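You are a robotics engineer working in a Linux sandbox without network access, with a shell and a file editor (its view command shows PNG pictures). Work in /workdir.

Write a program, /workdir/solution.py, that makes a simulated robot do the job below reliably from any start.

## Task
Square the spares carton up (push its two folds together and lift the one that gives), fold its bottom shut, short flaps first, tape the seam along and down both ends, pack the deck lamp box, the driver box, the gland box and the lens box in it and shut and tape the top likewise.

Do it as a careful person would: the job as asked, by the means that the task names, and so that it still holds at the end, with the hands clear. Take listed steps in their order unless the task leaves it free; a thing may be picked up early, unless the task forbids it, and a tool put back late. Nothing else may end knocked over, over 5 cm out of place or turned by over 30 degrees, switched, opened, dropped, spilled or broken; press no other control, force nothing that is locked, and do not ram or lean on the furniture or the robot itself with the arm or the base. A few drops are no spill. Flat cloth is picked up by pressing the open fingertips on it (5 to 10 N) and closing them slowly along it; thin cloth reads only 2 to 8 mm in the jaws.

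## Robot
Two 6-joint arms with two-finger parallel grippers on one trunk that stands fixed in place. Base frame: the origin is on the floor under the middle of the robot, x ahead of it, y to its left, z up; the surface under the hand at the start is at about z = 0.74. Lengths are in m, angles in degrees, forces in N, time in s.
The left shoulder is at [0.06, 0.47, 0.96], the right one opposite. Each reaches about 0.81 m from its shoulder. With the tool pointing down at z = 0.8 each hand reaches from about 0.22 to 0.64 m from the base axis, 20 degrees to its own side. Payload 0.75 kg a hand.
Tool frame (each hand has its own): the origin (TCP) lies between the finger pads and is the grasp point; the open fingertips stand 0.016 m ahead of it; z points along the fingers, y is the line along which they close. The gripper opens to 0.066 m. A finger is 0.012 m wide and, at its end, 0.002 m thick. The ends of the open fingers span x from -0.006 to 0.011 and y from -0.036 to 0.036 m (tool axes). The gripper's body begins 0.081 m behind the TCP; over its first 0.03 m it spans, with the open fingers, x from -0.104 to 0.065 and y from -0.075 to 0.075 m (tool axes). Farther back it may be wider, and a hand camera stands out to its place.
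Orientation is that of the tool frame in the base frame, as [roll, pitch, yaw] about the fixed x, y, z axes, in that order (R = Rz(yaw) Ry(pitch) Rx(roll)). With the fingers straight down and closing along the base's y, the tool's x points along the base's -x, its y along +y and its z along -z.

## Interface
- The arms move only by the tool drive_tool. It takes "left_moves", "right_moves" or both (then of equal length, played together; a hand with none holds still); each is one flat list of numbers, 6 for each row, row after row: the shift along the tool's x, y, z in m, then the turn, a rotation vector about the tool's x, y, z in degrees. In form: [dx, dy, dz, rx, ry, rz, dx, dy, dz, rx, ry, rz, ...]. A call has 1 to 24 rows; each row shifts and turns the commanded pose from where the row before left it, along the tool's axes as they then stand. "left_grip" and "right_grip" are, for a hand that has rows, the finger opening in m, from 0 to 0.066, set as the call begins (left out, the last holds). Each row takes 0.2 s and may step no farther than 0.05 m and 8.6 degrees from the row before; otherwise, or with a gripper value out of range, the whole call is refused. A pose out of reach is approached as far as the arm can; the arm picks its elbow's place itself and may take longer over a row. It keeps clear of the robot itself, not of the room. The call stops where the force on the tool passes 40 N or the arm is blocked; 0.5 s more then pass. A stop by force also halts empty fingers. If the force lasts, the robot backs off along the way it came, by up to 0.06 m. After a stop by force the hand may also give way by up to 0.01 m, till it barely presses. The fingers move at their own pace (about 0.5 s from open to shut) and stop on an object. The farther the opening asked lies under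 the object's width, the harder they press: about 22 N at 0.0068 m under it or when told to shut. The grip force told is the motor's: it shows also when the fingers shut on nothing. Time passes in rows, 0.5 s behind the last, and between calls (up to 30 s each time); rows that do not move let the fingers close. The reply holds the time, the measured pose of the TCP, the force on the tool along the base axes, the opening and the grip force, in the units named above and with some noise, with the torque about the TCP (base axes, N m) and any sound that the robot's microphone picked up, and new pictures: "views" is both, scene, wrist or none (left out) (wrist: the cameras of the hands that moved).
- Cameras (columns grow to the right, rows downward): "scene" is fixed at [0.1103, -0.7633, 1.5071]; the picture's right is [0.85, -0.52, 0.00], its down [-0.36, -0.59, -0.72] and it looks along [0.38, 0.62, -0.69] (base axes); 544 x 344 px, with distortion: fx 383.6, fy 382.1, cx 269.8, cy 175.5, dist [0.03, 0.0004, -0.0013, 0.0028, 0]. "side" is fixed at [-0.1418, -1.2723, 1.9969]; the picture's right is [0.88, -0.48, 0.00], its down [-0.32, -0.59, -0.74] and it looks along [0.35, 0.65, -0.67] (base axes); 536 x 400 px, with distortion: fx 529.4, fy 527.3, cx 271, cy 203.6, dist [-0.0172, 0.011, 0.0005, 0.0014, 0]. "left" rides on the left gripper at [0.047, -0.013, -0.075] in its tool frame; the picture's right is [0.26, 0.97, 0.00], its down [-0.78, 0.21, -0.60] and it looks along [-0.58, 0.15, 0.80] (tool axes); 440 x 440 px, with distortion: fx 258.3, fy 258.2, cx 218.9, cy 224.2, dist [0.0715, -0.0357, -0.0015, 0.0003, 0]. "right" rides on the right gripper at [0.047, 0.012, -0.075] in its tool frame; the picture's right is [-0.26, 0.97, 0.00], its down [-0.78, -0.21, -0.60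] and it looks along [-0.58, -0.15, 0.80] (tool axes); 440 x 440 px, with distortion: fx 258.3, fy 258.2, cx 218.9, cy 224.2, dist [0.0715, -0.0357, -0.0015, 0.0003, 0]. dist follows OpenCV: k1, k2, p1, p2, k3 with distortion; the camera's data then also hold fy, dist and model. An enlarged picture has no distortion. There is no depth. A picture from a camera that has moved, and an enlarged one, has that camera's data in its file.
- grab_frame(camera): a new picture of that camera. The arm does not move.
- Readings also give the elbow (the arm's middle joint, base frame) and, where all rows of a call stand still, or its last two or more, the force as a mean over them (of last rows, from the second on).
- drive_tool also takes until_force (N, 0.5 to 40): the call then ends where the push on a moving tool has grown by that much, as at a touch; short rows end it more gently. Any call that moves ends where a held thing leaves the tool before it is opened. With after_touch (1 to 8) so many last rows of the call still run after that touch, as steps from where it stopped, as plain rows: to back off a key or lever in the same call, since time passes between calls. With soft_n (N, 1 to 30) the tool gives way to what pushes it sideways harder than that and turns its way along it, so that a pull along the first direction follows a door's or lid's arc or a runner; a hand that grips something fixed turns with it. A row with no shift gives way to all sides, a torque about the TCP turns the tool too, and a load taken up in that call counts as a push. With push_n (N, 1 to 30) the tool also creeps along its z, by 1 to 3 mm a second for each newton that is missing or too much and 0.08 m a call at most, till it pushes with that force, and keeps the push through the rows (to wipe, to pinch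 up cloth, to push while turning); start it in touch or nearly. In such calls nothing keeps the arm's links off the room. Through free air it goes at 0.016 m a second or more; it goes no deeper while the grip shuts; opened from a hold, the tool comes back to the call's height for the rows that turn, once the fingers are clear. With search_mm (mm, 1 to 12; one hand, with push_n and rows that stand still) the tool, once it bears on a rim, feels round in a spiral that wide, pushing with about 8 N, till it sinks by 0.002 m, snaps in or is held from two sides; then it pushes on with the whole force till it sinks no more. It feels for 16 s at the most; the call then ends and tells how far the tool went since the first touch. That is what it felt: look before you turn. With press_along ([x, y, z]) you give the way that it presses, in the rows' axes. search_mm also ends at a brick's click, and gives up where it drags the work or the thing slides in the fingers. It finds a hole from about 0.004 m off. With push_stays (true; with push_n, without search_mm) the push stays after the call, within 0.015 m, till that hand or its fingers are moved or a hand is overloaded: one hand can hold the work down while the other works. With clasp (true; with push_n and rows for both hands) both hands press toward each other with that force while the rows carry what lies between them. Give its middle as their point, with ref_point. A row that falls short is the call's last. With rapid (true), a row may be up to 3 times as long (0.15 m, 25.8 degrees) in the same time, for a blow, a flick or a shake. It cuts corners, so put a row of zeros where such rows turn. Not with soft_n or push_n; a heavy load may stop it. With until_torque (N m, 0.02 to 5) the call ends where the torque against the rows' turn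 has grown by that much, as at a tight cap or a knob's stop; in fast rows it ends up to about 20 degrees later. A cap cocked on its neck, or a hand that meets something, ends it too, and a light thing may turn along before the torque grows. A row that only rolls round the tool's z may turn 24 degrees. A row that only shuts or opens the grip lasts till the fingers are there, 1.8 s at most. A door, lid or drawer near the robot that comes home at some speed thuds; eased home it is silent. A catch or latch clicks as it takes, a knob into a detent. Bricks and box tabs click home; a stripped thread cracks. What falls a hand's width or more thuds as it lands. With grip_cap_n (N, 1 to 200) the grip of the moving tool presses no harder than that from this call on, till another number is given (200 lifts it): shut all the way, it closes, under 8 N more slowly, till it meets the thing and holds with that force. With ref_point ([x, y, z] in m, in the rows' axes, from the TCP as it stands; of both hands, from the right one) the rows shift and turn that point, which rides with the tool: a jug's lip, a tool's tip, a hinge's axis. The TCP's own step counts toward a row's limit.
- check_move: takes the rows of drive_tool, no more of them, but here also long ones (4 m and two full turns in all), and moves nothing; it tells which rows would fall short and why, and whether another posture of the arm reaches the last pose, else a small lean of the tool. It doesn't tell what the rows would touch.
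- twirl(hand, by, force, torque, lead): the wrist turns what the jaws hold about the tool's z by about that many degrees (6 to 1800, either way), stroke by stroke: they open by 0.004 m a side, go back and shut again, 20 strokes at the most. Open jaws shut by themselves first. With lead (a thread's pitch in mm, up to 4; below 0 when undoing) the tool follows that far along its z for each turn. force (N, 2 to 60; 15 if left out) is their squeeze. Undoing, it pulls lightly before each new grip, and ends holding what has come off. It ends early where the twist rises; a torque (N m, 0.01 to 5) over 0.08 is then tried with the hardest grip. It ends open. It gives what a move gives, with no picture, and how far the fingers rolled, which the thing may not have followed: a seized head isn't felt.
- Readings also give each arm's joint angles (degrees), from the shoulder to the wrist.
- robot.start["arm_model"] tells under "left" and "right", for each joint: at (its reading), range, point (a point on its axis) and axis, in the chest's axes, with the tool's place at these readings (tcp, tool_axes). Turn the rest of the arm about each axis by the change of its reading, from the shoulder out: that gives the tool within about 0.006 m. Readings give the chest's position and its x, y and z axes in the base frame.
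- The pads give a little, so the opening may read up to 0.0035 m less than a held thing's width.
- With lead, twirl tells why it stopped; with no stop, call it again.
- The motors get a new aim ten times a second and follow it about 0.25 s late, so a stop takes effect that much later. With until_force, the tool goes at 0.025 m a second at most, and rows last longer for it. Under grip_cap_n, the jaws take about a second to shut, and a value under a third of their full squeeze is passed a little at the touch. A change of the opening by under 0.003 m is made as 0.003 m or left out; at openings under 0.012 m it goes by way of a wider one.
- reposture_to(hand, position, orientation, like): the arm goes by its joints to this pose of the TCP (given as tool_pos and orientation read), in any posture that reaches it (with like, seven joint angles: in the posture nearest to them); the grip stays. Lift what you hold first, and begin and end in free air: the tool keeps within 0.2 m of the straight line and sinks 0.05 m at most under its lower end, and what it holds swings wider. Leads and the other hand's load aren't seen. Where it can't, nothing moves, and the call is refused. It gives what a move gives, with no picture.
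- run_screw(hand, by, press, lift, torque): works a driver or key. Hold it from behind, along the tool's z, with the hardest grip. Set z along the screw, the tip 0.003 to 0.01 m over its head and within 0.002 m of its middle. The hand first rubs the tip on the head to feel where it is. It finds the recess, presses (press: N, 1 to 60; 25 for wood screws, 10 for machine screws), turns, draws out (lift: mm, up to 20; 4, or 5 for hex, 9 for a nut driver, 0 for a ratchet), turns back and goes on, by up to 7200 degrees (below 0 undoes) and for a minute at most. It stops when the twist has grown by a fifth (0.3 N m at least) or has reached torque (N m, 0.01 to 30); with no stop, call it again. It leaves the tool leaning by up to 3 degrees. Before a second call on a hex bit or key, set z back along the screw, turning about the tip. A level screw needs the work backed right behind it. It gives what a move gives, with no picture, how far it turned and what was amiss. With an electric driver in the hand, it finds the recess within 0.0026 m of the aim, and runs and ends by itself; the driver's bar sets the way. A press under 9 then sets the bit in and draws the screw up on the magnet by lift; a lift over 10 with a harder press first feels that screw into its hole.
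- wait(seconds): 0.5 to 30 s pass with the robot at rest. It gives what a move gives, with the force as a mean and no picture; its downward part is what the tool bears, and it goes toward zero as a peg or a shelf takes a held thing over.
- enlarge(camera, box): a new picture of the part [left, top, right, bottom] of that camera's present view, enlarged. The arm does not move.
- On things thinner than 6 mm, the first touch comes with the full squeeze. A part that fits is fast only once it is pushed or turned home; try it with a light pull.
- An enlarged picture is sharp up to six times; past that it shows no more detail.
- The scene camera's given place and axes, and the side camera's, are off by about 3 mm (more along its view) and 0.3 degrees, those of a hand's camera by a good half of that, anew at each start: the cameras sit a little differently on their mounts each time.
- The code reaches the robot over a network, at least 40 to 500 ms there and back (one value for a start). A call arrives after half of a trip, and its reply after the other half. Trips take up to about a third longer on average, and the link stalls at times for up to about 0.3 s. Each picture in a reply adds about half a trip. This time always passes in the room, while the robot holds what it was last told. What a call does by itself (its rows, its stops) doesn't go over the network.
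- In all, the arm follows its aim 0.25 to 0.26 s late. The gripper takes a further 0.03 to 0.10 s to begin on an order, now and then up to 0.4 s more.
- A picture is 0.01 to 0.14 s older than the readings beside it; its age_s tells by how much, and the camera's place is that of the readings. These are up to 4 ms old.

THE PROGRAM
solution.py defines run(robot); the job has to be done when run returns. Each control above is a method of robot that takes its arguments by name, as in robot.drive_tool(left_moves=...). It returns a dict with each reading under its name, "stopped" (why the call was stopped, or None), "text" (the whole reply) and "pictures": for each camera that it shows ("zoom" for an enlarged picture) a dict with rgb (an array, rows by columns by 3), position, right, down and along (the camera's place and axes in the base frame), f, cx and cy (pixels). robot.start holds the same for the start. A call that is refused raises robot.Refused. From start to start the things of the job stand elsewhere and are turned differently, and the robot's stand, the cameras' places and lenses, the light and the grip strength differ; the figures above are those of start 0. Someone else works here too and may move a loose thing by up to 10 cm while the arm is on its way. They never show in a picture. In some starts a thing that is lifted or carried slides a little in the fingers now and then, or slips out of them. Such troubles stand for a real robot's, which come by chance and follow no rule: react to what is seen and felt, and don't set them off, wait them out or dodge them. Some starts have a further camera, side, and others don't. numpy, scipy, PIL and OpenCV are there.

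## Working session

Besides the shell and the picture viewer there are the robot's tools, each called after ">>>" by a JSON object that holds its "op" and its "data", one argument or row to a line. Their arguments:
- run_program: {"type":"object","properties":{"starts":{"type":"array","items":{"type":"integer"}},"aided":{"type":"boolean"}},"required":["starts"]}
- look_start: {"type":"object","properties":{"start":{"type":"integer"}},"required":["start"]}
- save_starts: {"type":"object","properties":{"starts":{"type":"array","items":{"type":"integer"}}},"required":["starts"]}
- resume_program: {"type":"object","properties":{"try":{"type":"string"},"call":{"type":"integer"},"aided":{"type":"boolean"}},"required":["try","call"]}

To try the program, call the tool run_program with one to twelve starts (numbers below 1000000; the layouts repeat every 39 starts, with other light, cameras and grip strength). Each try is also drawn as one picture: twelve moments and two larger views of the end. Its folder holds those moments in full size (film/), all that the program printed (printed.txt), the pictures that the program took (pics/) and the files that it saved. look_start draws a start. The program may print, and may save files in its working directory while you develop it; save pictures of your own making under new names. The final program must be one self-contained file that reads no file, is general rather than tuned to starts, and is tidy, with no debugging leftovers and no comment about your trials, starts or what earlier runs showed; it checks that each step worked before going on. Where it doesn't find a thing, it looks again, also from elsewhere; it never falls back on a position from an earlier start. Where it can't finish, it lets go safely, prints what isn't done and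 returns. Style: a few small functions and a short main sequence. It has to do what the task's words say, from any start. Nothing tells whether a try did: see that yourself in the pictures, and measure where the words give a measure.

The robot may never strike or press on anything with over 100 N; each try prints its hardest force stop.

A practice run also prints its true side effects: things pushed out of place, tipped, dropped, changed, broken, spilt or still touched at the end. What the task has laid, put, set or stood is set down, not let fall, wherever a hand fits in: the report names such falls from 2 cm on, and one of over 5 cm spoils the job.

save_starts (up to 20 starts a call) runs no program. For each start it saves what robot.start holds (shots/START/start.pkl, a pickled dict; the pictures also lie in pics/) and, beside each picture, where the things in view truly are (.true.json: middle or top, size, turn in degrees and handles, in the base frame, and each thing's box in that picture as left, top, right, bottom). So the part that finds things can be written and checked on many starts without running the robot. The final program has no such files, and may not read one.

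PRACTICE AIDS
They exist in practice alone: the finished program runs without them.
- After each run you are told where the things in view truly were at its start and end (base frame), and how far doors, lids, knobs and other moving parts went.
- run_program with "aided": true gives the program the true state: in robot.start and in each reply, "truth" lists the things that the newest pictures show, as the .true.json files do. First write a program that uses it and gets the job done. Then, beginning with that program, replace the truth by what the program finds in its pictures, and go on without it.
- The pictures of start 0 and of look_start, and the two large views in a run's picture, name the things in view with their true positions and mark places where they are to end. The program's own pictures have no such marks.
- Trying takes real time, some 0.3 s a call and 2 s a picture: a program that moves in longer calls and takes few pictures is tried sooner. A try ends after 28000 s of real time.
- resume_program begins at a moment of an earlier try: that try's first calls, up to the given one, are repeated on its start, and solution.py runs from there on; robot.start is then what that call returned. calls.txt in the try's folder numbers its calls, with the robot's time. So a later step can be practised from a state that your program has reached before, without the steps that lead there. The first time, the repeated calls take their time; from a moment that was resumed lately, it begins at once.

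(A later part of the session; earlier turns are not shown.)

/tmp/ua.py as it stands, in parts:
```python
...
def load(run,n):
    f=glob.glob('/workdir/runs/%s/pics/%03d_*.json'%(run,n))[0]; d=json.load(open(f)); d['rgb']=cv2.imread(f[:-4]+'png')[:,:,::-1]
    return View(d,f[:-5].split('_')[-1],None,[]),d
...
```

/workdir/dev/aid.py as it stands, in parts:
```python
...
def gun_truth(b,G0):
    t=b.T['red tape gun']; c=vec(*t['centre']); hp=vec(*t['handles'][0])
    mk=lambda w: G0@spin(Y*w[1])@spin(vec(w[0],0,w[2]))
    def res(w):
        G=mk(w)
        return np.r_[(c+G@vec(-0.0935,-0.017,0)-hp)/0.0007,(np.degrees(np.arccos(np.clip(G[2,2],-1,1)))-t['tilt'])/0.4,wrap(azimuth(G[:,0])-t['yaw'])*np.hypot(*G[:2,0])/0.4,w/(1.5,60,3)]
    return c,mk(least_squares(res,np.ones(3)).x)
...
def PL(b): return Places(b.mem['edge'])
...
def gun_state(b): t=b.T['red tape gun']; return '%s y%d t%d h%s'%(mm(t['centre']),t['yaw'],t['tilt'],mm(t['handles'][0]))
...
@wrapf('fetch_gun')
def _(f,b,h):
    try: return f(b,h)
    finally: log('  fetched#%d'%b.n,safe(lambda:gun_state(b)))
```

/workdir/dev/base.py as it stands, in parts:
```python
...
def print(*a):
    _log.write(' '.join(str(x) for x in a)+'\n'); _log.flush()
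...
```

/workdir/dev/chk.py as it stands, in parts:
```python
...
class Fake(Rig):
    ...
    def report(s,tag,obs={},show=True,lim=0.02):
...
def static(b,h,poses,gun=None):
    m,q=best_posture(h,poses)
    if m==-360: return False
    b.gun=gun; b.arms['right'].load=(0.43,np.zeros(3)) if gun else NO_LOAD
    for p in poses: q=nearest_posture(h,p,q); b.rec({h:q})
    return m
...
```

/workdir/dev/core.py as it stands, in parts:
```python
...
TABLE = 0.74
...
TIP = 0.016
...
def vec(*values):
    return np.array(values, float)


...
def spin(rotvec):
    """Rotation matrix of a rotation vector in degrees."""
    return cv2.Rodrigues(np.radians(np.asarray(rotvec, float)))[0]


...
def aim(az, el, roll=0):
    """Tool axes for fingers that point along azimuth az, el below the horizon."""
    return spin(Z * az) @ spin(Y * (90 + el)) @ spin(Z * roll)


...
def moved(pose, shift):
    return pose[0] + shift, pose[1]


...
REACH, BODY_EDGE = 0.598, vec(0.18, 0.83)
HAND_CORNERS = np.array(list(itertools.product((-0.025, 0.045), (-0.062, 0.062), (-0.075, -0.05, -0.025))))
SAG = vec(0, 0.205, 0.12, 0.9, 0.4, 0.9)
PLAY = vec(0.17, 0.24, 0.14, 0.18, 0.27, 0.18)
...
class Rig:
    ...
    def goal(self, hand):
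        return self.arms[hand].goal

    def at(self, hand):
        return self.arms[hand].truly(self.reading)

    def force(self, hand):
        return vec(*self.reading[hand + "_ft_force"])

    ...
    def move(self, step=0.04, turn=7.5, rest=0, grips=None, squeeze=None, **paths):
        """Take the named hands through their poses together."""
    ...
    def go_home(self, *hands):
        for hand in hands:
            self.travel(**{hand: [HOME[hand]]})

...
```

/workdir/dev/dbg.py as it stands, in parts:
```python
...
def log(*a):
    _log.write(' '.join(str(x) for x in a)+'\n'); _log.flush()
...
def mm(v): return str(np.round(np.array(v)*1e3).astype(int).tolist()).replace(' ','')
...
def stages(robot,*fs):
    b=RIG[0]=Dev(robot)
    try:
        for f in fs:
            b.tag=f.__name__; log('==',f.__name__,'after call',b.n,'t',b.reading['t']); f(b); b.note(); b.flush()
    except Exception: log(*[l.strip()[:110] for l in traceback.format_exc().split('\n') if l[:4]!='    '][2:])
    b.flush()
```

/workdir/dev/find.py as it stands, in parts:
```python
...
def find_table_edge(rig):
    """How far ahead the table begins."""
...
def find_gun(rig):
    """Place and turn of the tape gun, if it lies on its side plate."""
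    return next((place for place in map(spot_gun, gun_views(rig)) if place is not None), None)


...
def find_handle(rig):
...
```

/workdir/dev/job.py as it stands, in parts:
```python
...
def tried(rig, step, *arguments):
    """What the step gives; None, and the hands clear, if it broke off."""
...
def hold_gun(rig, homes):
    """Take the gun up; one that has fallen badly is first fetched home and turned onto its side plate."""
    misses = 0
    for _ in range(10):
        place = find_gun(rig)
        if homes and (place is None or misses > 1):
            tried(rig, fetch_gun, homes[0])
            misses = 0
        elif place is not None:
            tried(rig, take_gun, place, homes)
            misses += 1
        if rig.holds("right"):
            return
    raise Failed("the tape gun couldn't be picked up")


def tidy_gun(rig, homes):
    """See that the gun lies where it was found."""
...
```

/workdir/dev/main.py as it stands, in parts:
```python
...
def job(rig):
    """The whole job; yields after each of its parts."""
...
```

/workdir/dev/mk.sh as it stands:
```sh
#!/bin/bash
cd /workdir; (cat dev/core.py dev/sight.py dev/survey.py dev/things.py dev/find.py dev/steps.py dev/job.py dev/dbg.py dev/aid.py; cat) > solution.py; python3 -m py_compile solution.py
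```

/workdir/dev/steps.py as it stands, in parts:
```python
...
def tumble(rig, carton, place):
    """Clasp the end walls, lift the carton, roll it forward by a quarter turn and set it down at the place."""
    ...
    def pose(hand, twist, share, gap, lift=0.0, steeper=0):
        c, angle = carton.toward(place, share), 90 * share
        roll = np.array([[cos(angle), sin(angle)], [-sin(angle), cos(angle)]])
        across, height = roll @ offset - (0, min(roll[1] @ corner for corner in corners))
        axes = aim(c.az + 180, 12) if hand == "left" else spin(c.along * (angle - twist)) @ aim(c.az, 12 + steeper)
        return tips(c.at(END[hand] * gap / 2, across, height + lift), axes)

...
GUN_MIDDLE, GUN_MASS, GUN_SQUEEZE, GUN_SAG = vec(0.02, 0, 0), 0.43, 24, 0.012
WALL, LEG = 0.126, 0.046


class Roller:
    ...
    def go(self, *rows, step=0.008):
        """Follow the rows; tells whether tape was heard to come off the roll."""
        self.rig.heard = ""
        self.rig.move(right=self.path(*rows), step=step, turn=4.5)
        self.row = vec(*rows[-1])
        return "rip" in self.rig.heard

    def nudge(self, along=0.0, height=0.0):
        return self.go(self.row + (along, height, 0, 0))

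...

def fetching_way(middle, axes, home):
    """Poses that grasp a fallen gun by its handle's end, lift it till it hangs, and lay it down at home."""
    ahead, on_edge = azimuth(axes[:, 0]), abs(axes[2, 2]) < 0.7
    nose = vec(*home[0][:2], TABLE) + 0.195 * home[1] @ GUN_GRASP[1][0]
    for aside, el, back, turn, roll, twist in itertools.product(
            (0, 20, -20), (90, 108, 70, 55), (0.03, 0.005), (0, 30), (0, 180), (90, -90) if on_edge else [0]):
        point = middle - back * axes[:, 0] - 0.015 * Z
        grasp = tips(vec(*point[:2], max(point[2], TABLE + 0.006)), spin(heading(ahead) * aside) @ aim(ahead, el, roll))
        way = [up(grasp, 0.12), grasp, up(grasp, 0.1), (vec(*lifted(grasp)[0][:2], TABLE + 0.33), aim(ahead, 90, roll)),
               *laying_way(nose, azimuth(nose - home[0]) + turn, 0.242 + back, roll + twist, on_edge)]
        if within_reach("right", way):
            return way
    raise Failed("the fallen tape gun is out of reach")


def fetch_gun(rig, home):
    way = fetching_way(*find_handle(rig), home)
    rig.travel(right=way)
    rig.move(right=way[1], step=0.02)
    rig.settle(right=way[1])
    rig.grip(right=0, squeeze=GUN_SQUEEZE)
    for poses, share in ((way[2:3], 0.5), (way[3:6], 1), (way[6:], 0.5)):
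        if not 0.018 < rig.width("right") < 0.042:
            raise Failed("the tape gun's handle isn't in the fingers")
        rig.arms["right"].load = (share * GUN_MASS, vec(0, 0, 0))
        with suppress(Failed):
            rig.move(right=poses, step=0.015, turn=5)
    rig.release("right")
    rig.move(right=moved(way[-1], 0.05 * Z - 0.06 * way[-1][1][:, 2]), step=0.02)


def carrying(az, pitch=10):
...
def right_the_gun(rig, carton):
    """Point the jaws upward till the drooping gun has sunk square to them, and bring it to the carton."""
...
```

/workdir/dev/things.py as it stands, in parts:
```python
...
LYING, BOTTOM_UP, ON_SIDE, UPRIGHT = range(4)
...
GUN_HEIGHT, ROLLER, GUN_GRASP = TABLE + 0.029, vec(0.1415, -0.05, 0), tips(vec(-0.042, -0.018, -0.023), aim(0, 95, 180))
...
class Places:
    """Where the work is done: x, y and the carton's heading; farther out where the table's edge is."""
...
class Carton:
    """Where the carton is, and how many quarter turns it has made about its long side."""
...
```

```bash
cd /workdir; for f in core find steps job things; do cp dev/$f.py dev/${f}_096.py; done
python3 - <<'E'
import re
def sub(f,a,b):
    s=open(f).read(); assert s.count(a)==1,(f,a,s.count(a)); open(f,'w').write(s.replace(a,b))
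sub('dev/core.py','''HAND_CORNERS = np.array(list(itertools.product((-0.025, 0.045), (-0.062, 0.062), (-0.075, -0.05, -0.025))))
''','''HAND_CORNERS = np.array([*itertools.product((-0.025, 0.045), (-0.062, 0.062), (-0.075, -0.05, -0.025)),
                         (0, -0.036, TIP), (0, 0.036, TIP)])
''')
sub('dev/steps.py','''def fetching_way(middle, axes, home):
    """Poses that grasp a fallen gun by its handle's end, lift it till it hangs, and lay it down at home."""''','''def fetching_way(middle, axes, home, failures):
    """Poses that grasp a fallen gun by its handle's end, lift it till it hangs, and lay it down at home.
    After each failure the grasp is nearer to the roll."""''')
sub('dev/steps.py','''(0, 20, -20), (90, 108, 70, 55), (0.03, 0.005), (0, 30), (0, 180), (90, -90) if on_edge else [0]):''',
'''(0, 20, -20), (90, 108, 70, 55), HANDLE_HOLDS[failures % 3:], (0, 30), (0, 180), (90, -90) if on_edge else [0]):''')
sub('dev/steps.py','''WALL, LEG = 0.126, 0.046
''','''WALL, LEG, HANDLE_HOLDS = 0.126, 0.046, (0.03, 0.005, -0.035)
''')
sub('dev/steps.py','''def fetch_gun(rig, home):
    way = fetching_way(*find_handle(rig), home)''','''def fetch_gun(rig, home, failures):
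    way = fetching_way(*find_handle(rig), home, failures)''')
sub('dev/steps.py','''    rig.move(right=moved(way[-1], 0.05 * Z - 0.06 * way[-1][1][:, 2]), step=0.02)
''','''    rig.move(right=moved(way[-1], 0.05 * Z - 0.06 * way[-1][1][:, 2]), step=0.02)
    return True
''')
sub('dev/job.py','''    misses = 0
    for _ in range(10):
        place = find_gun(rig)
        if homes and (place is None or misses > 1):
            tried(rig, fetch_gun, homes[0])
            misses = 0
''','''    misses = failures = 0
    for _ in range(10):
        place = find_gun(rig)
        if homes and (place is None or misses > 1):
            misses, failures = 0, 0 if tried(rig, fetch_gun, homes[0], failures) else failures + 1
''')
sub('dev/aid.py','''def _(f,b,h):
    try: return f(b,h)''','''def _(f,b,*h):
    try: return f(b,*h)''')
sub('dev/steps.py','''axes = aim(c.az + 180, 12) if hand''','''axes = aim(c.az + 180, 16) if hand''')
E
cat > /tmp/z8.py <<'E'
exec(open('/workdir/dev/chk.py').read())
h,home=pickle.load(open('/tmp/g1084.pkl','rb'))
for k in range(3):
    way=fetching_way(*h,home,k); w=way[1]; print(k,w[0],w[1][:,2],w[1][:,0]); b=Fake(); static(b,'right',way); b.report('f')
for c,edge in ((Carton(1,0.319,-0.141,117.6),0.2),(Carton(1,0.318,-0.147,113.9),0.18),(Carton(1,0.305,-0.147,118),0.18),(Carton(1,0.375,-0.12,123),0.3)):
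    b=Fake(); tumble(b,c,Places(edge).on_side); b.report('t')
for edge in (0.18,0.3):
    P=Places(edge); b=Fake(); tumble(b,Carton(0,*P.squaring),P.bottom_up); b.report('t0');  b=Fake(); tumble(b,Carton(2,*P.on_side),P.upright); b.report('t2')
E
sed -i '1i import pickle' /tmp/z8.py; python3 /tmp/z8.py; cat /tmp/inj.py; cat dev/mk.sh
```

```text
0 [ 0.244 -0.613  0.819] [-0.276  0.138 -0.951] [-0.851  0.426  0.309]
f          t0 Rtip-table 11@0
1 [ 0.244 -0.613  0.819] [-0.276  0.138 -0.951] [-0.851  0.426  0.309]
f          t0 Rtip-table 11@0
2 [ 0.244 -0.613  0.819] [-0.276  0.138 -0.951] [-0.851  0.426  0.309]
f          t0 Rtip-table 11@0
t          t20 Lhand-platform 8@3; r joint 12@3 jump l k1 [ 40.   9.  24.  21. -98. -10.] jump r k2 [ -31.   35.   -9. -110. -160.  -11.]
t          t20 Lhand-platform 18@3; r joint 13@3 jump r k1 [ -34.   32.   -4. -109. -158.  -13.]
t          t20 Lhand-platform 1@3; r joint 12@3 jump l k1 [ 44.   9.  23.  29. -99. -16.] jump r k2 [ -32.   34.   -7. -111. -160.  -13.]
t          t20 r joint 7@3 jump l k1 [ 35.  10.  22.  23. -98. -11.] jump r k2 [ -25.   49.  -33. -109. -163.   -2.]
t0         t18 l joint 13@3; r joint 19@7 jump r k1 [ -10.   16.   31.  -66. -128.  -32.]
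t2         t18 r joint 20@7 jump l k1 [  -7.   17.   23.  -73. -125.   42.] jump r k2 [ -21.   21.   24.  -82. -136.  -27.]
t0         t18 r joint 17@7 jump r k1 [ -13.   24.   19.  -71. -129.  -27.]
t2         t19 l joint 16@6; r joint 17@7 jump r k1 [ -21.   29.   11.  -84. -136.  -22.]
MODE=[0]; ASK=[0]
_on_gun=on_gun
def on_gun(place):
    p,R=_on_gun(place); return p,spin(Z*ASK[0])@R
_take_gun=take_gun
def take_gun(rig,place,homes):
    ASK[0]=14 if MODE[0]==0 and not DONE else 0; DONE.append(1)
    try: return _take_gun(rig,place,homes)
    finally: log('  askew',ASK[0],'w%.1f'%(rig.width('right')*1e3)); ASK[0]=0
DONE=[]
_pack=pack; CNT=[0]
def pack(rig,name,place,carton):
    if MODE[0]==1 and name=='gland box' and CNT[0]<2: CNT[0]+=1; return None
    if MODE[0]==2 and name=='lens box': PACKING[name]=(-0.015,0.012,0)
    return _pack(rig,name,place,carton)
def s_back(b): keep(b,bring(b,cur(b),PL(b).taping,3))
def run(robot):
    MODE[0]=int(round(abs(robot.start['left_tool_pos'][0])*1e4))%4; log('mode',MODE[0])
    stages(robot,*ALL[:7],s_back,*ALL[7:11],*ALL[12:])
#!/bin/bash
cd /workdir; (cat dev/core.py dev/sight.py dev/survey.py dev/things.py dev/find.py dev/steps.py dev/job.py dev/dbg.py dev/aid.py; cat) > solution.py; python3 -m py_compile solution.py
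```

```bash
cd /workdir; python3 - <<'E'
def sub(f,a,b):
    s=open(f).read(); assert s.count(a)==1,(f,a,s.count(a)); open(f,'w').write(s.replace(a,b))
sub('dev/steps.py','''axes = aim(c.az + 180, 16) if hand''','''axes = aim(min(c.az, 106) + 180, 12) if hand''')
E
python3 /tmp/z8.py | tail -8 | cut -c1-150; grep -n "axes = aim(min" dev/steps.py | wc -c
```

```text
t          t20 r joint 12@3 jump l k1 [  30.   10.   25.  -16. -105.   15.] jump r k2 [ -31.   35.   -9. -110. -160.  -11.]
t          t20 r joint 13@3 jump l k1 [  28.   11.   24.  -19. -105.   18.] jump r k2 [ -34.   32.   -4. -109. -158.  -13.]
t          t20 Lhand-platform 12@3; r joint 12@3 jump l k1 [  34.   10.   25.  -10. -104.   12.] jump r k2 [ -32.   34.   -7. -111. -160.  -13.]
t          t20 r joint 7@3 jump l k1 [  21.   12.   23.  -29. -106.   24.] jump r k2 [ -25.   49.  -33. -109. -163.   -2.]
t0         t18 l joint 10@3; r joint 19@7 jump r k1 [ -10.   16.   31.  -66. -128.  -32.]
t2         t18 r joint 20@7 jump l k1 [  -7.   20.   24.  -70. -130.   37.] jump r k2 [ -21.   21.   24.  -82. -136.  -27.]
t0         t18 l joint 19@3; r joint 17@7 jump r k1 [ -13.   24.   19.  -71. -129.  -27.]
t2         t19 l joint 14@6; r joint 17@7 jump r k1 [ -21.   29.   11.  -84. -136.  -22.]
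130
```

```bash
cd /workdir; cat > /tmp/inj2.py <<'E'
def geo(b,c,what):
    cc,G=gun_truth(b,b.at('right')[1]@GUN_GRASP[1].T); M=np.array([c.along,c.across,Z]); g=M@G
    rol=M@(cc+G@ROLLER-c.at(0,0,c.rim+0.002)); roll=cc+G@vec(0.034,0.0095,0)
    log('  geo',what,mm(rol),'lean %.0f yaw %.0f tilt %.0f low %.0f'%(np.degrees(np.arctan2(-g[0,0],-g[2,0])),np.degrees(np.arcsin(g[0,2])),np.degrees(np.arcsin(g[2,2])),1e3*(roll[2]-0.053*np.sqrt(1-g[2,2]**2)-0.027*abs(g[2,2])-TABLE)),'e',mm(M@(b.at('right')[0]-b.goal('right')[0])),'F',mm(M@b.force('right')/1e3))
def s_geo(b):
    log('  errors',b.arms['right'].errors)
    b.mem['edge']=find_table_edge(b); log('  edge %.3f'%b.mem['edge']); c=Carton(UPRIGHT,*PL(b).taping); homes=b.mem['homes']=[]
    hold_gun(b,homes); r=right_the_gun(b,c); b.go_home('left') if 0 else None
    r.go(r.row); geo(b,c,'wait')
    r.go((-WALL-0.02,-LEG+0.03,-62,6),step=0.02); geo(b,c,'near')
    r.nudge(0.019); geo(b,c,'-127/-16')
    r.go((-0.126,0.005,-70,6)); geo(b,c,'-126/5')
    r.go((-0.125,0.03,-70,6)); geo(b,c,'-125/30')
    r.go((-0.112,0.052,-65,0),(-0.11,0.052,0,0)); geo(b,c,'-110/52')
    k=int(round(abs(b.robot.start['left_tool_pos'][0])*1e4))%3
    G=spin(Z*(-27,-5,12)[k])@spin(Y*19); p=vec((0.293,0.298,0.296)[k],(-0.612,-0.6,-0.58)[k],0.806)
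    b.arms['right'].taken_from=(p+G@GUN_GRASP[0]+0.008*G[:,0],G@GUN_GRASP[1]); b.go_home('left')
    tried(b,return_gun); log('  leaning',k,gun_state(b))
def s_fetch(b):
    tidy_gun(b,b.mem['homes']); log('  end',gun_state(b))
def run(robot): stages(robot,s_cal,s_geo,s_fetch)
E
dev/mk.sh < /tmp/inj2.py
```

```text
(no output)
```

>>> {"op": "run_program", "data": {
  "starts": [1088,1084,1080,1071,1081,1079],
  "aided": true
}}

```text
start 1088: the program ran to its end; ended at 137 s after 78 calls; force stops 0; side effects: wj gun is still touched; picture: runs/097_start1088/film.png
truly, at the start (base frame, m): spares carton middle [0.337, -0.16, 0.742], turned -86.0 degrees; deck lamp box middle [0.467, 0.055, 0.761], turned 64.0 degrees; spares carton inside top [0.293, -0.164, 0.818], turned -86.0 degrees; driver box middle [0.456, 0.149, 0.755], turned 85.0 degrees; gland box middle [0.316, 0.097, 0.756], turned 155.0 degrees; lens box middle [0.571, 0.034, 0.753], turned 79.0 degrees; spares carton back top flap middle [0.437, -0.303, 0.751], turned to 0.0 degrees (shut 90.0, open 0.0); spares carton back wall middle [0.349, -0.31, 0.751], turned to 178.0 degrees (shut 90.0, open 0.0); spares carton front top flap middle [0.426, -0.154, 0.742], turned to 0.0 degrees (shut 90.0, open 0.0); spares carton back bottom flap middle [0.26, -0.317, 0.751], turned to 0.0 degrees (shut 90.0, open 0.0); spares carton left top flap middle [0.419, -0.119, 0.748], turned to 0.0 degrees (shut 90.0, open 0.0); spares carton left wall middle [0.335, -0.125, 0.748], turned to 2.0 degrees (shut 90.0, open 0.0); spares carton front bottom flap middle [0.249, -0.167, 0.742], turned to 0.0 degrees (shut 90.0, open 0.0); spares carton left bottom flap middle [0.25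, -0.132, 0.748], turned to 0.0 degrees (shut 90.0, open 0.0); leaflet middle [0.73, -0.201, 0.873], turned -87.0 degrees; red tape gun middle [0.512, -0.616, 0.769], turned 12.0 degrees
truly, at the end (base frame, m): spares carton middle [0.337, -0.16, 0.742], turned -86.0 degrees; deck lamp box middle [0.467, 0.055, 0.761], turned 64.0 degrees; spares carton inside top [0.293, -0.164, 0.818], turned -86.0 degrees; driver box middle [0.456, 0.149, 0.755], turned 85.0 degrees; gland box middle [0.316, 0.097, 0.756], turned 155.0 degrees; lens box middle [0.571, 0.034, 0.753], turned 79.0 degrees; red tape gun middle [0.267, -0.599, 0.96], turned -27.0 degrees; spares carton back bottom flap middle [0.26, -0.317, 0.751], turned to 0.0 degrees (shut 90.0, open 0.0); spares carton back wall middle [0.349, -0.31, 0.751], turned to 178.0 degrees (shut 90.0, open 0.0); spares carton back top flap middle [0.437, -0.303, 0.751], turned to 0.0 degrees (shut 90.0, open 0.0)
truly, parts that move: spares carton back top flap turns from 90 (shut) to 0 (open) degrees: 0 at the start, 0 to 0 on the way, 0 at the end; spares carton back wall turns from 90 (shut) to 0 (open) degrees: 178 at the start, 178 to 178 on the way, 178 at the end; spares carton front top flap turns from 90 (shut) to 0 (open) degrees: 0 at the start, 0 to 0 on the way, 0 at the end; spares carton back bottom flap turns from 90 (shut) to 0 (open) degrees: 0 at the start, 0 to 0 on the way, 0 at the end; spares carton left top flap turns from 90 (shut) to 0 (open) degrees: 0 at the start, 0 to 0 on the way, 0 at the end; spares carton left wall turns from 90 (shut) to 0 (open) degrees: 2 at the start, 2 to 2 on the way, 2 at the end; spares carton front bottom flap turns from 90 (shut) to 0 (open) degrees: 0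 at the start, 0 to 0 on the way, 0 at the end; spares carton left bottom flap turns from 90 (shut) to 0 (open) degrees: 0 at the start, 0 to 0 on the way, 0 at the end
Broke off: a move was cut short (out of reach).

start 1084: the program ran to its end; ended at 199 s after 85 calls; force stops 0; side effects: none; picture: runs/097_start1084/film.png
truly, at the start (base frame, m): spares carton middle [0.301, -0.168, 0.742], turned -77.0 degrees; deck lamp box middle [0.328, 0.168, 0.761], turned 132.0 degrees; spares carton inside top [0.257, -0.178, 0.818], turned -77.0 degrees; driver box middle [0.559, -0.007, 0.755], turned -167.0 degrees; gland box middle [0.533, 0.086, 0.756], turned 108.0 degrees; lens box middle [0.307, 0.036, 0.753], turned 140.0 degrees; spares carton back wall middle [0.333, -0.314, 0.751], turned to 178.0 degrees (shut 90.0, open 0.0); spares carton back top flap middle [0.42, -0.295, 0.751], turned to 0.0 degrees (shut 90.0, open 0.0); spares carton right top flap middle [0.424, -0.33, 0.744], turned to -0.0 degrees (shut 90.0, open 0.0); spares carton right wall middle [0.341, -0.349, 0.744], turned to 2.0 degrees (shut 90.0, open 0.0); spares carton back bottom flap middle [0.247, -0.334, 0.751], turned to 0.0 degrees (shut 90.0, open 0.0); spares carton right bottom flap middle [0.258, -0.367, 0.744], turned to -0.0 degrees (shut 90.0, open 0.0); spares carton front top flap middle [0.387, -0.149, 0.742], turned to 0.0 degrees (shut 90.0, open 0.0); spares carton left top flap middle [0.376, -0.115, 0.748], turned to 0.0 degrees (shut 90.0, open 0.0); spares carton left wall middle [0.293, -0.134, 0.748], turned to 2.0 degrees (shut 90.0, open 0.0); spares carton front bottom flap middle [0.214, -0.188, 0.742], turned to 0.0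 degrees (shut 90.0, open 0.0)
truly, at the end (base frame, m): deck lamp box middle [0.328, 0.168, 0.761], turned 132.0 degrees; spares carton inside top [0.257, -0.178, 0.818], turned -77.0 degrees; driver box middle [0.559, -0.007, 0.755], turned -167.0 degrees; gland box middle [0.533, 0.086, 0.756], turned 108.0 degrees; lens box middle [0.307, 0.036, 0.753], turned 140.0 degrees; red tape gun middle [0.394, -0.608, 0.769], turned 1.0 degrees; spares carton right bottom flap middle [0.258, -0.367, 0.744], turned to -0.0 degrees (shut 90.0, open 0.0); spares carton back bottom flap middle [0.247, -0.334, 0.751], turned to 0.0 degrees (shut 90.0, open 0.0); spares carton right wall middle [0.341, -0.349, 0.744], turned to 2.0 degrees (shut 90.0, open 0.0); spares carton back wall middle [0.333, -0.314, 0.751], turned to 178.0 degrees (shut 90.0, open 0.0); spares carton right top flap middle [0.424, -0.33, 0.744], turned to -0.0 degrees (shut 90.0, open 0.0); spares carton back top flap middle [0.42, -0.295, 0.751], turned to 0.0 degrees (shut 90.0, open 0.0)
truly, parts that move: spares carton back wall turns from 90 (shut) to 0 (open) degrees: 178 at the start, 178 to 178 on the way, 178 at the end; spares carton back top flap turns from 90 (shut) to 0 (open) degrees: 0 at the start, 0 to 0 on the way, 0 at the end; spares carton right top flap turns from 90 (shut) to 0 (open) degrees: -0 at the start, -0 to -0 on the way, -0 at the end; spares carton right wall turns from 90 (shut) to 0 (open) degrees: 2 at the start, 2 to 2 on the way, 2 at the end; spares carton back bottom flap turns from 90 (shut) to 0 (open) degrees: 0 at the start, 0 to 0 on the way, 0 at the end; spares carton right bottom flap turns from 90 (shut) to 0 (open) degrees: -0 at the start, -0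 to -0 on the way, -0 at the end; spares carton front top flap turns from 90 (shut) to 0 (open) degrees: 0 at the start, 0 to 0 on the way, 0 at the end; spares carton left top flap turns from 90 (shut) to 0 (open) degrees: 0 at the start, 0 to 0 on the way, 0 at the end

start 1080: the program ran to its end; ended at 307 s after 153 calls; force stops 0; side effects: none; picture: runs/097_start1080/film.png
truly, at the start (base frame, m): spares carton middle [0.465, -0.226, 0.742], turned -119.0 degrees; deck lamp box middle [0.609, -0.085, 0.761], turned 168.0 degrees; spares carton inside top [0.426, -0.204, 0.818], turned -119.0 degrees; driver box middle [0.578, 0.134, 0.755], turned -122.0 degrees; gland box middle [0.41, 0.1, 0.756], turned 121.0 degrees; lens box middle [0.528, 0.02, 0.753], turned 178.0 degrees; spares carton back bottom flap middle [0.315, -0.314, 0.751], turned to 0.0 degrees (shut 90.0, open 0.0); spares carton back wall middle [0.393, -0.357, 0.751], turned to 178.0 degrees (shut 90.0, open 0.0); spares carton right bottom flap middle [0.301, -0.347, 0.744], turned to -0.0 degrees (shut 90.0, open 0.0); spares carton front bottom flap middle [0.387, -0.183, 0.742], turned to 0.0 degrees (shut 90.0, open 0.0); spares carton left bottom flap middle [0.408, -0.154, 0.748], turned to 0.0 degrees (shut 90.0, open 0.0); spares carton right wall middle [0.376, -0.388, 0.744], turned to 2.0 degrees (shut 90.0, open 0.0); spares carton left wall middle [0.482, -0.195, 0.748], turned to 2.0 degrees (shut 90.0, open 0.0); spares carton back top flap middle [0.471, -0.4, 0.751], turned to 0.0 degrees (shut 90.0, open 0.0); spares carton right top flap middle [0.45, -0.429, 0.744], turned to -0.0 degrees (shut 90.0, open 0.0); spares carton front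 top flap middle [0.543, -0.269, 0.742], turned to 0.0 degrees (shut 90.0, open 0.0)
truly, at the end (base frame, m): spares carton middle [0.465, -0.226, 0.742], turned -119.0 degrees; deck lamp box middle [0.609, -0.085, 0.761], turned 168.0 degrees; spares carton inside top [0.426, -0.204, 0.818], turned -119.0 degrees; driver box middle [0.578, 0.134, 0.755], turned -122.0 degrees; gland box middle [0.41, 0.1, 0.756], turned 121.0 degrees; lens box middle [0.528, 0.02, 0.753], turned 178.0 degrees; spares carton right wall middle [0.376, -0.388, 0.744], turned to 2.0 degrees (shut 90.0, open 0.0); spares carton right bottom flap middle [0.301, -0.347, 0.744], turned to -0.0 degrees (shut 90.0, open 0.0); spares carton right top flap middle [0.45, -0.429, 0.744], turned to -0.0 degrees (shut 90.0, open 0.0); red tape gun middle [0.5, -0.575, 0.769], turned 11.0 degrees; spares carton back wall middle [0.393, -0.357, 0.751], turned to 178.0 degrees (shut 90.0, open 0.0); spares carton back bottom flap middle [0.315, -0.314, 0.751], turned to 0.0 degrees (shut 90.0, open 0.0); spares carton back top flap middle [0.471, -0.4, 0.751], turned to 0.0 degrees (shut 90.0, open 0.0)
truly, parts that move: spares carton back bottom flap turns from 90 (shut) to 0 (open) degrees: 0 at the start, 0 to 0 on the way, 0 at the end; spares carton back wall turns from 90 (shut) to 0 (open) degrees: 178 at the start, 178 to 178 on the way, 178 at the end; spares carton right bottom flap turns from 90 (shut) to 0 (open) degrees: -0 at the start, -0 to -0 on the way, -0 at the end; spares carton front bottom flap turns from 90 (shut) to 0 (open) degrees: 0 at the start, 0 to 0 on the way, 0 at the end; spares carton left bottom flap turns from 90 (shut) to 0 (open) degrees: 0 at the start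, 0 to 0 on the way, 0 at the end; spares carton right wall turns from 90 (shut) to 0 (open) degrees: 2 at the start, 2 to 2 on the way, 2 at the end; spares carton left wall turns from 90 (shut) to 0 (open) degrees: 2 at the start, 2 to 2 on the way, 2 at the end; spares carton back top flap turns from 90 (shut) to 0 (open) degrees: 0 at the start, 0 to 0 on the way, 0 at the end

start 1071: the program ran to its end; ended at 261 s after 123 calls; force stops 0; side effects: none; picture: runs/097_start1071/film.png
truly, at the start (base frame, m): spares carton middle [0.272, -0.229, 0.742], turned -87.0 degrees; deck lamp box middle [0.364, -0.045, 0.761], turned -86.0 degrees; spares carton inside top [0.228, -0.232, 0.818], turned -87.0 degrees; driver box middle [0.327, 0.072, 0.755], turned 25.0 degrees; gland box middle [0.392, 0.168, 0.756], turned 170.0 degrees; lens box middle [0.528, 0.045, 0.753], turned -59.0 degrees; spares carton back top flap middle [0.369, -0.374, 0.751], turned to 0.0 degrees (shut 90.0, open 0.0); spares carton right top flap middle [0.367, -0.409, 0.744], turned to -0.0 degrees (shut 90.0, open 0.0); spares carton back wall middle [0.281, -0.379, 0.751], turned to 178.0 degrees (shut 90.0, open 0.0); spares carton right wall middle [0.283, -0.414, 0.744], turned to 2.0 degrees (shut 90.0, open 0.0); red tape gun middle [0.384, -0.612, 0.769], turned -9.0 degrees; spares carton back bottom flap middle [0.192, -0.384, 0.751], turned to 0.0 degrees (shut 90.0, open 0.0); spares carton right bottom flap middle [0.198, -0.419, 0.744], turned to -0.0 degrees (shut 90.0, open 0.0); leaflet middle [0.593, -0.267, 0.873], turned -92.0 degrees; spares carton front top flap middle [0.361, -0.224, 0.742], turned to 0.0 degrees (shut 90.0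, open 0.0); spares carton left top flap middle [0.355, -0.189, 0.748], turned to 0.0 degrees (shut 90.0, open 0.0)
truly, at the end (base frame, m): spares carton middle [0.232, -0.175, 0.742], turned -95.0 degrees; deck lamp box middle [0.364, -0.045, 0.761], turned -86.0 degrees; spares carton inside top [0.188, -0.171, 0.818], turned -95.0 degrees; driver box middle [0.327, 0.072, 0.755], turned 25.0 degrees; gland box middle [0.392, 0.168, 0.756], turned 170.0 degrees; lens box middle [0.528, 0.045, 0.753], turned -59.0 degrees; red tape gun middle [0.376, -0.613, 0.769], turned -9.0 degrees; spares carton right top flap middle [0.299, -0.367, 0.744], turned to -0.0 degrees (shut 90.0, open 0.0); spares carton right wall middle [0.215, -0.359, 0.744], turned to 2.0 degrees (shut 90.0, open 0.0); spares carton back top flap middle [0.307, -0.332, 0.751], turned to 0.4 degrees (shut 90.0, open 0.0); spares carton back wall middle [0.218, -0.324, 0.751], turned to 178.0 degrees (shut 90.0, open 0.0); spares carton back bottom flap middle [0.13, -0.316, 0.751], turned to 0.0 degrees (shut 90.0, open 0.0)
truly, parts that move: spares carton back top flap turns from 90 (shut) to 0 (open) degrees: 0 at the start, 0 to 0.4 on the way, 0.4 at the end; spares carton right top flap turns from 90 (shut) to 0 (open) degrees: -0 at the start, -0 to -0 on the way, -0 at the end; spares carton back wall turns from 90 (shut) to 0 (open) degrees: 178 at the start, 178 to 178 on the way, 178 at the end; spares carton right wall turns from 90 (shut) to 0 (open) degrees: 2 at the start, 2 to 2 on the way, 2 at the end; spares carton back bottom flap turns from 90 (shut) to 0 (open) degrees: 0 at the start, 0 to 0 on the way, 0 at the end; spares carton right bottom flap turns from 90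 (shut) to 0 (open) degrees: -0 at the start, -0 to -0 on the way, 0 at the end; spares carton front top flap turns from 90 (shut) to 0 (open) degrees: 0 at the start, 0 to 0.1 on the way, 0.1 at the end; spares carton left top flap turns from 90 (shut) to 0 (open) degrees: 0 at the start, 0 to 0 on the way, 0 at the end

start 1081: the program ran to its end; ended at 386 s after 156 calls; force stops 1, the hardest at 40 N; side effects: none; picture: runs/097_start1081/film.png
truly, at the start (base frame, m): spares carton middle [0.359, -0.163, 0.742], turned -75.0 degrees; deck lamp box middle [0.541, -0.061, 0.761], turned 36.0 degrees; spares carton inside top [0.316, -0.174, 0.818], turned -75.0 degrees; driver box middle [0.352, 0.019, 0.755], turned -56.0 degrees; gland box middle [0.489, 0.035, 0.756], turned 47.0 degrees; lens box middle [0.306, 0.134, 0.753], turned -105.0 degrees; spares carton back wall middle [0.396, -0.308, 0.751], turned to 178.0 degrees (shut 90.0, open 0.0); spares carton left wall middle [0.35, -0.129, 0.748], turned to 2.0 degrees (shut 90.0, open 0.0); spares carton front bottom flap middle [0.273, -0.185, 0.742], turned to 0.0 degrees (shut 90.0, open 0.0); spares carton left bottom flap middle [0.268, -0.15, 0.748], turned to 0.0 degrees (shut 90.0, open 0.0); spares carton back bottom flap middle [0.31, -0.33, 0.751], turned to 0.0 degrees (shut 90.0, open 0.0); spares carton front top flap middle [0.445, -0.141, 0.742], turned to 0.0 degrees (shut 90.0, open 0.0); spares carton left top flap middle [0.432, -0.108, 0.748], turned to 0.0 degrees (shut 90.0, open 0.0); spares carton back top flap middle [0.482, -0.286, 0.751], turned to 0.0 degrees (shut 90.0, open 0.0); spares carton right wall middle [0.405, -0.342, 0.744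], turned to 2.0 degrees (shut 90.0, open 0.0); spares carton right bottom flap middle [0.323, -0.363, 0.744], turned to -0.0 degrees (shut 90.0, open 0.0)
truly, at the end (base frame, m): deck lamp box middle [0.541, -0.061, 0.761], turned 36.0 degrees; spares carton inside top [0.316, -0.174, 0.818], turned -75.0 degrees; driver box middle [0.352, 0.019, 0.755], turned -56.0 degrees; gland box middle [0.489, 0.035, 0.756], turned 47.0 degrees; lens box middle [0.306, 0.134, 0.753], turned -105.0 degrees; red tape gun middle [0.411, -0.627, 0.769], turned -9.0 degrees; spares carton right bottom flap middle [0.323, -0.363, 0.744], turned to -0.0 degrees (shut 90.0, open 0.0); spares carton back bottom flap middle [0.31, -0.33, 0.751], turned to 0.0 degrees (shut 90.0, open 0.0); spares carton back wall middle [0.396, -0.308, 0.751], turned to 178.0 degrees (shut 90.0, open 0.0)
truly, parts that move: spares carton back wall turns from 90 (shut) to 0 (open) degrees: 178 at the start, 178 to 178 on the way, 178 at the end; spares carton left wall turns from 90 (shut) to 0 (open) degrees: 2 at the start, 2 to 2 on the way, 2 at the end; spares carton front bottom flap turns from 90 (shut) to 0 (open) degrees: 0 at the start, 0 to 0 on the way, 0 at the end; spares carton left bottom flap turns from 90 (shut) to 0 (open) degrees: 0 at the start, 0 to 0 on the way, 0 at the end; spares carton back bottom flap turns from 90 (shut) to 0 (open) degrees: 0 at the start, 0 to 0 on the way, 0 at the end; spares carton front top flap turns from 90 (shut) to 0 (open) degrees: 0 at the start, 0 to 0 on the way, 0 at the end; spares carton left top flap turns from 90 (shut) to 0 (open) degrees: 0 at the start, 0 to 0 on the way, 0 at the end; spares carton back top flap turns from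 90 (shut) to 0 (open) degrees: 0 at the start, 0 to 0 on the way, 0 at the end

start 1079: the program ran to its end; ended at 170 s after 87 calls; force stops 0; side effects: none; picture: runs/097_start1079/film.png
truly, at the start (base frame, m): spares carton middle [0.273, -0.207, 0.742], turned -85.0 degrees; deck lamp box middle [0.318, 0.05, 0.761], turned 29.0 degrees; spares carton inside top [0.228, -0.21, 0.818], turned -85.0 degrees; driver box middle [0.52, 0.09, 0.755], turned -2.0 degrees; gland box middle [0.232, 0.228, 0.756], turned -76.0 degrees; lens box middle [0.444, 0.016, 0.753], turned -167.0 degrees; spares carton back wall middle [0.285, -0.356, 0.751], turned to 178.0 degrees (shut 90.0, open 0.0); spares carton back top flap middle [0.374, -0.349, 0.751], turned to 0.0 degrees (shut 90.0, open 0.0); spares carton front top flap middle [0.361, -0.199, 0.742], turned to 0.0 degrees (shut 90.0, open 0.0); spares carton back bottom flap middle [0.197, -0.363, 0.751], turned to 0.0 degrees (shut 90.0, open 0.0); spares carton left wall middle [0.27, -0.172, 0.748], turned to 2.0 degrees (shut 90.0, open 0.0); spares carton left top flap middle [0.355, -0.165, 0.748], turned to 0.0 degrees (shut 90.0, open 0.0); leaflet middle [0.56, -0.253, 0.873], turned -97.0 degrees; spares carton front bottom flap middle [0.184, -0.214, 0.742], turned to 0.0 degrees (shut 90.0, open 0.0); spares carton left bottom flap middle [0.185, -0.179, 0.748], turned to 0.0 degrees (shut 90.0, open 0.0); red tape gun middle [0.407, -0.575, 0.769], turned 8.0 degrees
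truly, at the end (base frame, m): spares carton middle [0.273, -0.207, 0.742], turned -85.0 degrees; deck lamp box middle [0.318, 0.05, 0.761], turned 29.0 degrees; spares carton inside top [0.228, -0.21, 0.818], turned -85.0 degrees; driver box middle [0.52, 0.09, 0.755], turned -2.0 degrees; gland box middle [0.232, 0.228, 0.756], turned -76.0 degrees; lens box middle [0.444, 0.016, 0.753], turned -167.0 degrees; red tape gun middle [0.404, -0.575, 0.769], turned 7.0 degrees; spares carton right bottom flap middle [0.204, -0.398, 0.744], turned to -0.0 degrees (shut 90.0, open 0.0); spares carton right wall middle [0.288, -0.391, 0.744], turned to 2.0 degrees (shut 90.0, open 0.0); spares carton back bottom flap middle [0.197, -0.363, 0.751], turned to 0.0 degrees (shut 90.0, open 0.0); spares carton back wall middle [0.285, -0.356, 0.751], turned to 178.0 degrees (shut 90.0, open 0.0); spares carton right top flap middle [0.373, -0.384, 0.744], turned to -0.0 degrees (shut 90.0, open 0.0); spares carton back top flap middle [0.374, -0.349, 0.751], turned to 0.0 degrees (shut 90.0, open 0.0)
truly, parts that move: spares carton back wall turns from 90 (shut) to 0 (open) degrees: 178 at the start, 178 to 178 on the way, 178 at the end; spares carton back top flap turns from 90 (shut) to 0 (open) degrees: 0 at the start, 0 to 0 on the way, 0 at the end; spares carton front top flap turns from 90 (shut) to 0 (open) degrees: 0 at the start, 0 to 0 on the way, 0 at the end; spares carton back bottom flap turns from 90 (shut) to 0 (open) degrees: 0 at the start, 0 to 0 on the way, 0 at the end; spares carton left wall turns from 90 (shut) to 0 (open) degrees: 2 at the start, 2 to 2 on the way, 2 at the end; spares carton left top flap turns from 90 (shut) to 0 (open) degrees: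 0 at the start, 0 to 0 on the way, 0 at the end; spares carton front bottom flap turns from 90 (shut) to 0 (open) degrees: 0 at the start, 0 to 0 on the way, 0 at the end; spares carton left bottom flap turns from 90 (shut) to 0 (open) degrees: 0 at the start, 0 to 0 on the way, 0 at the end
```

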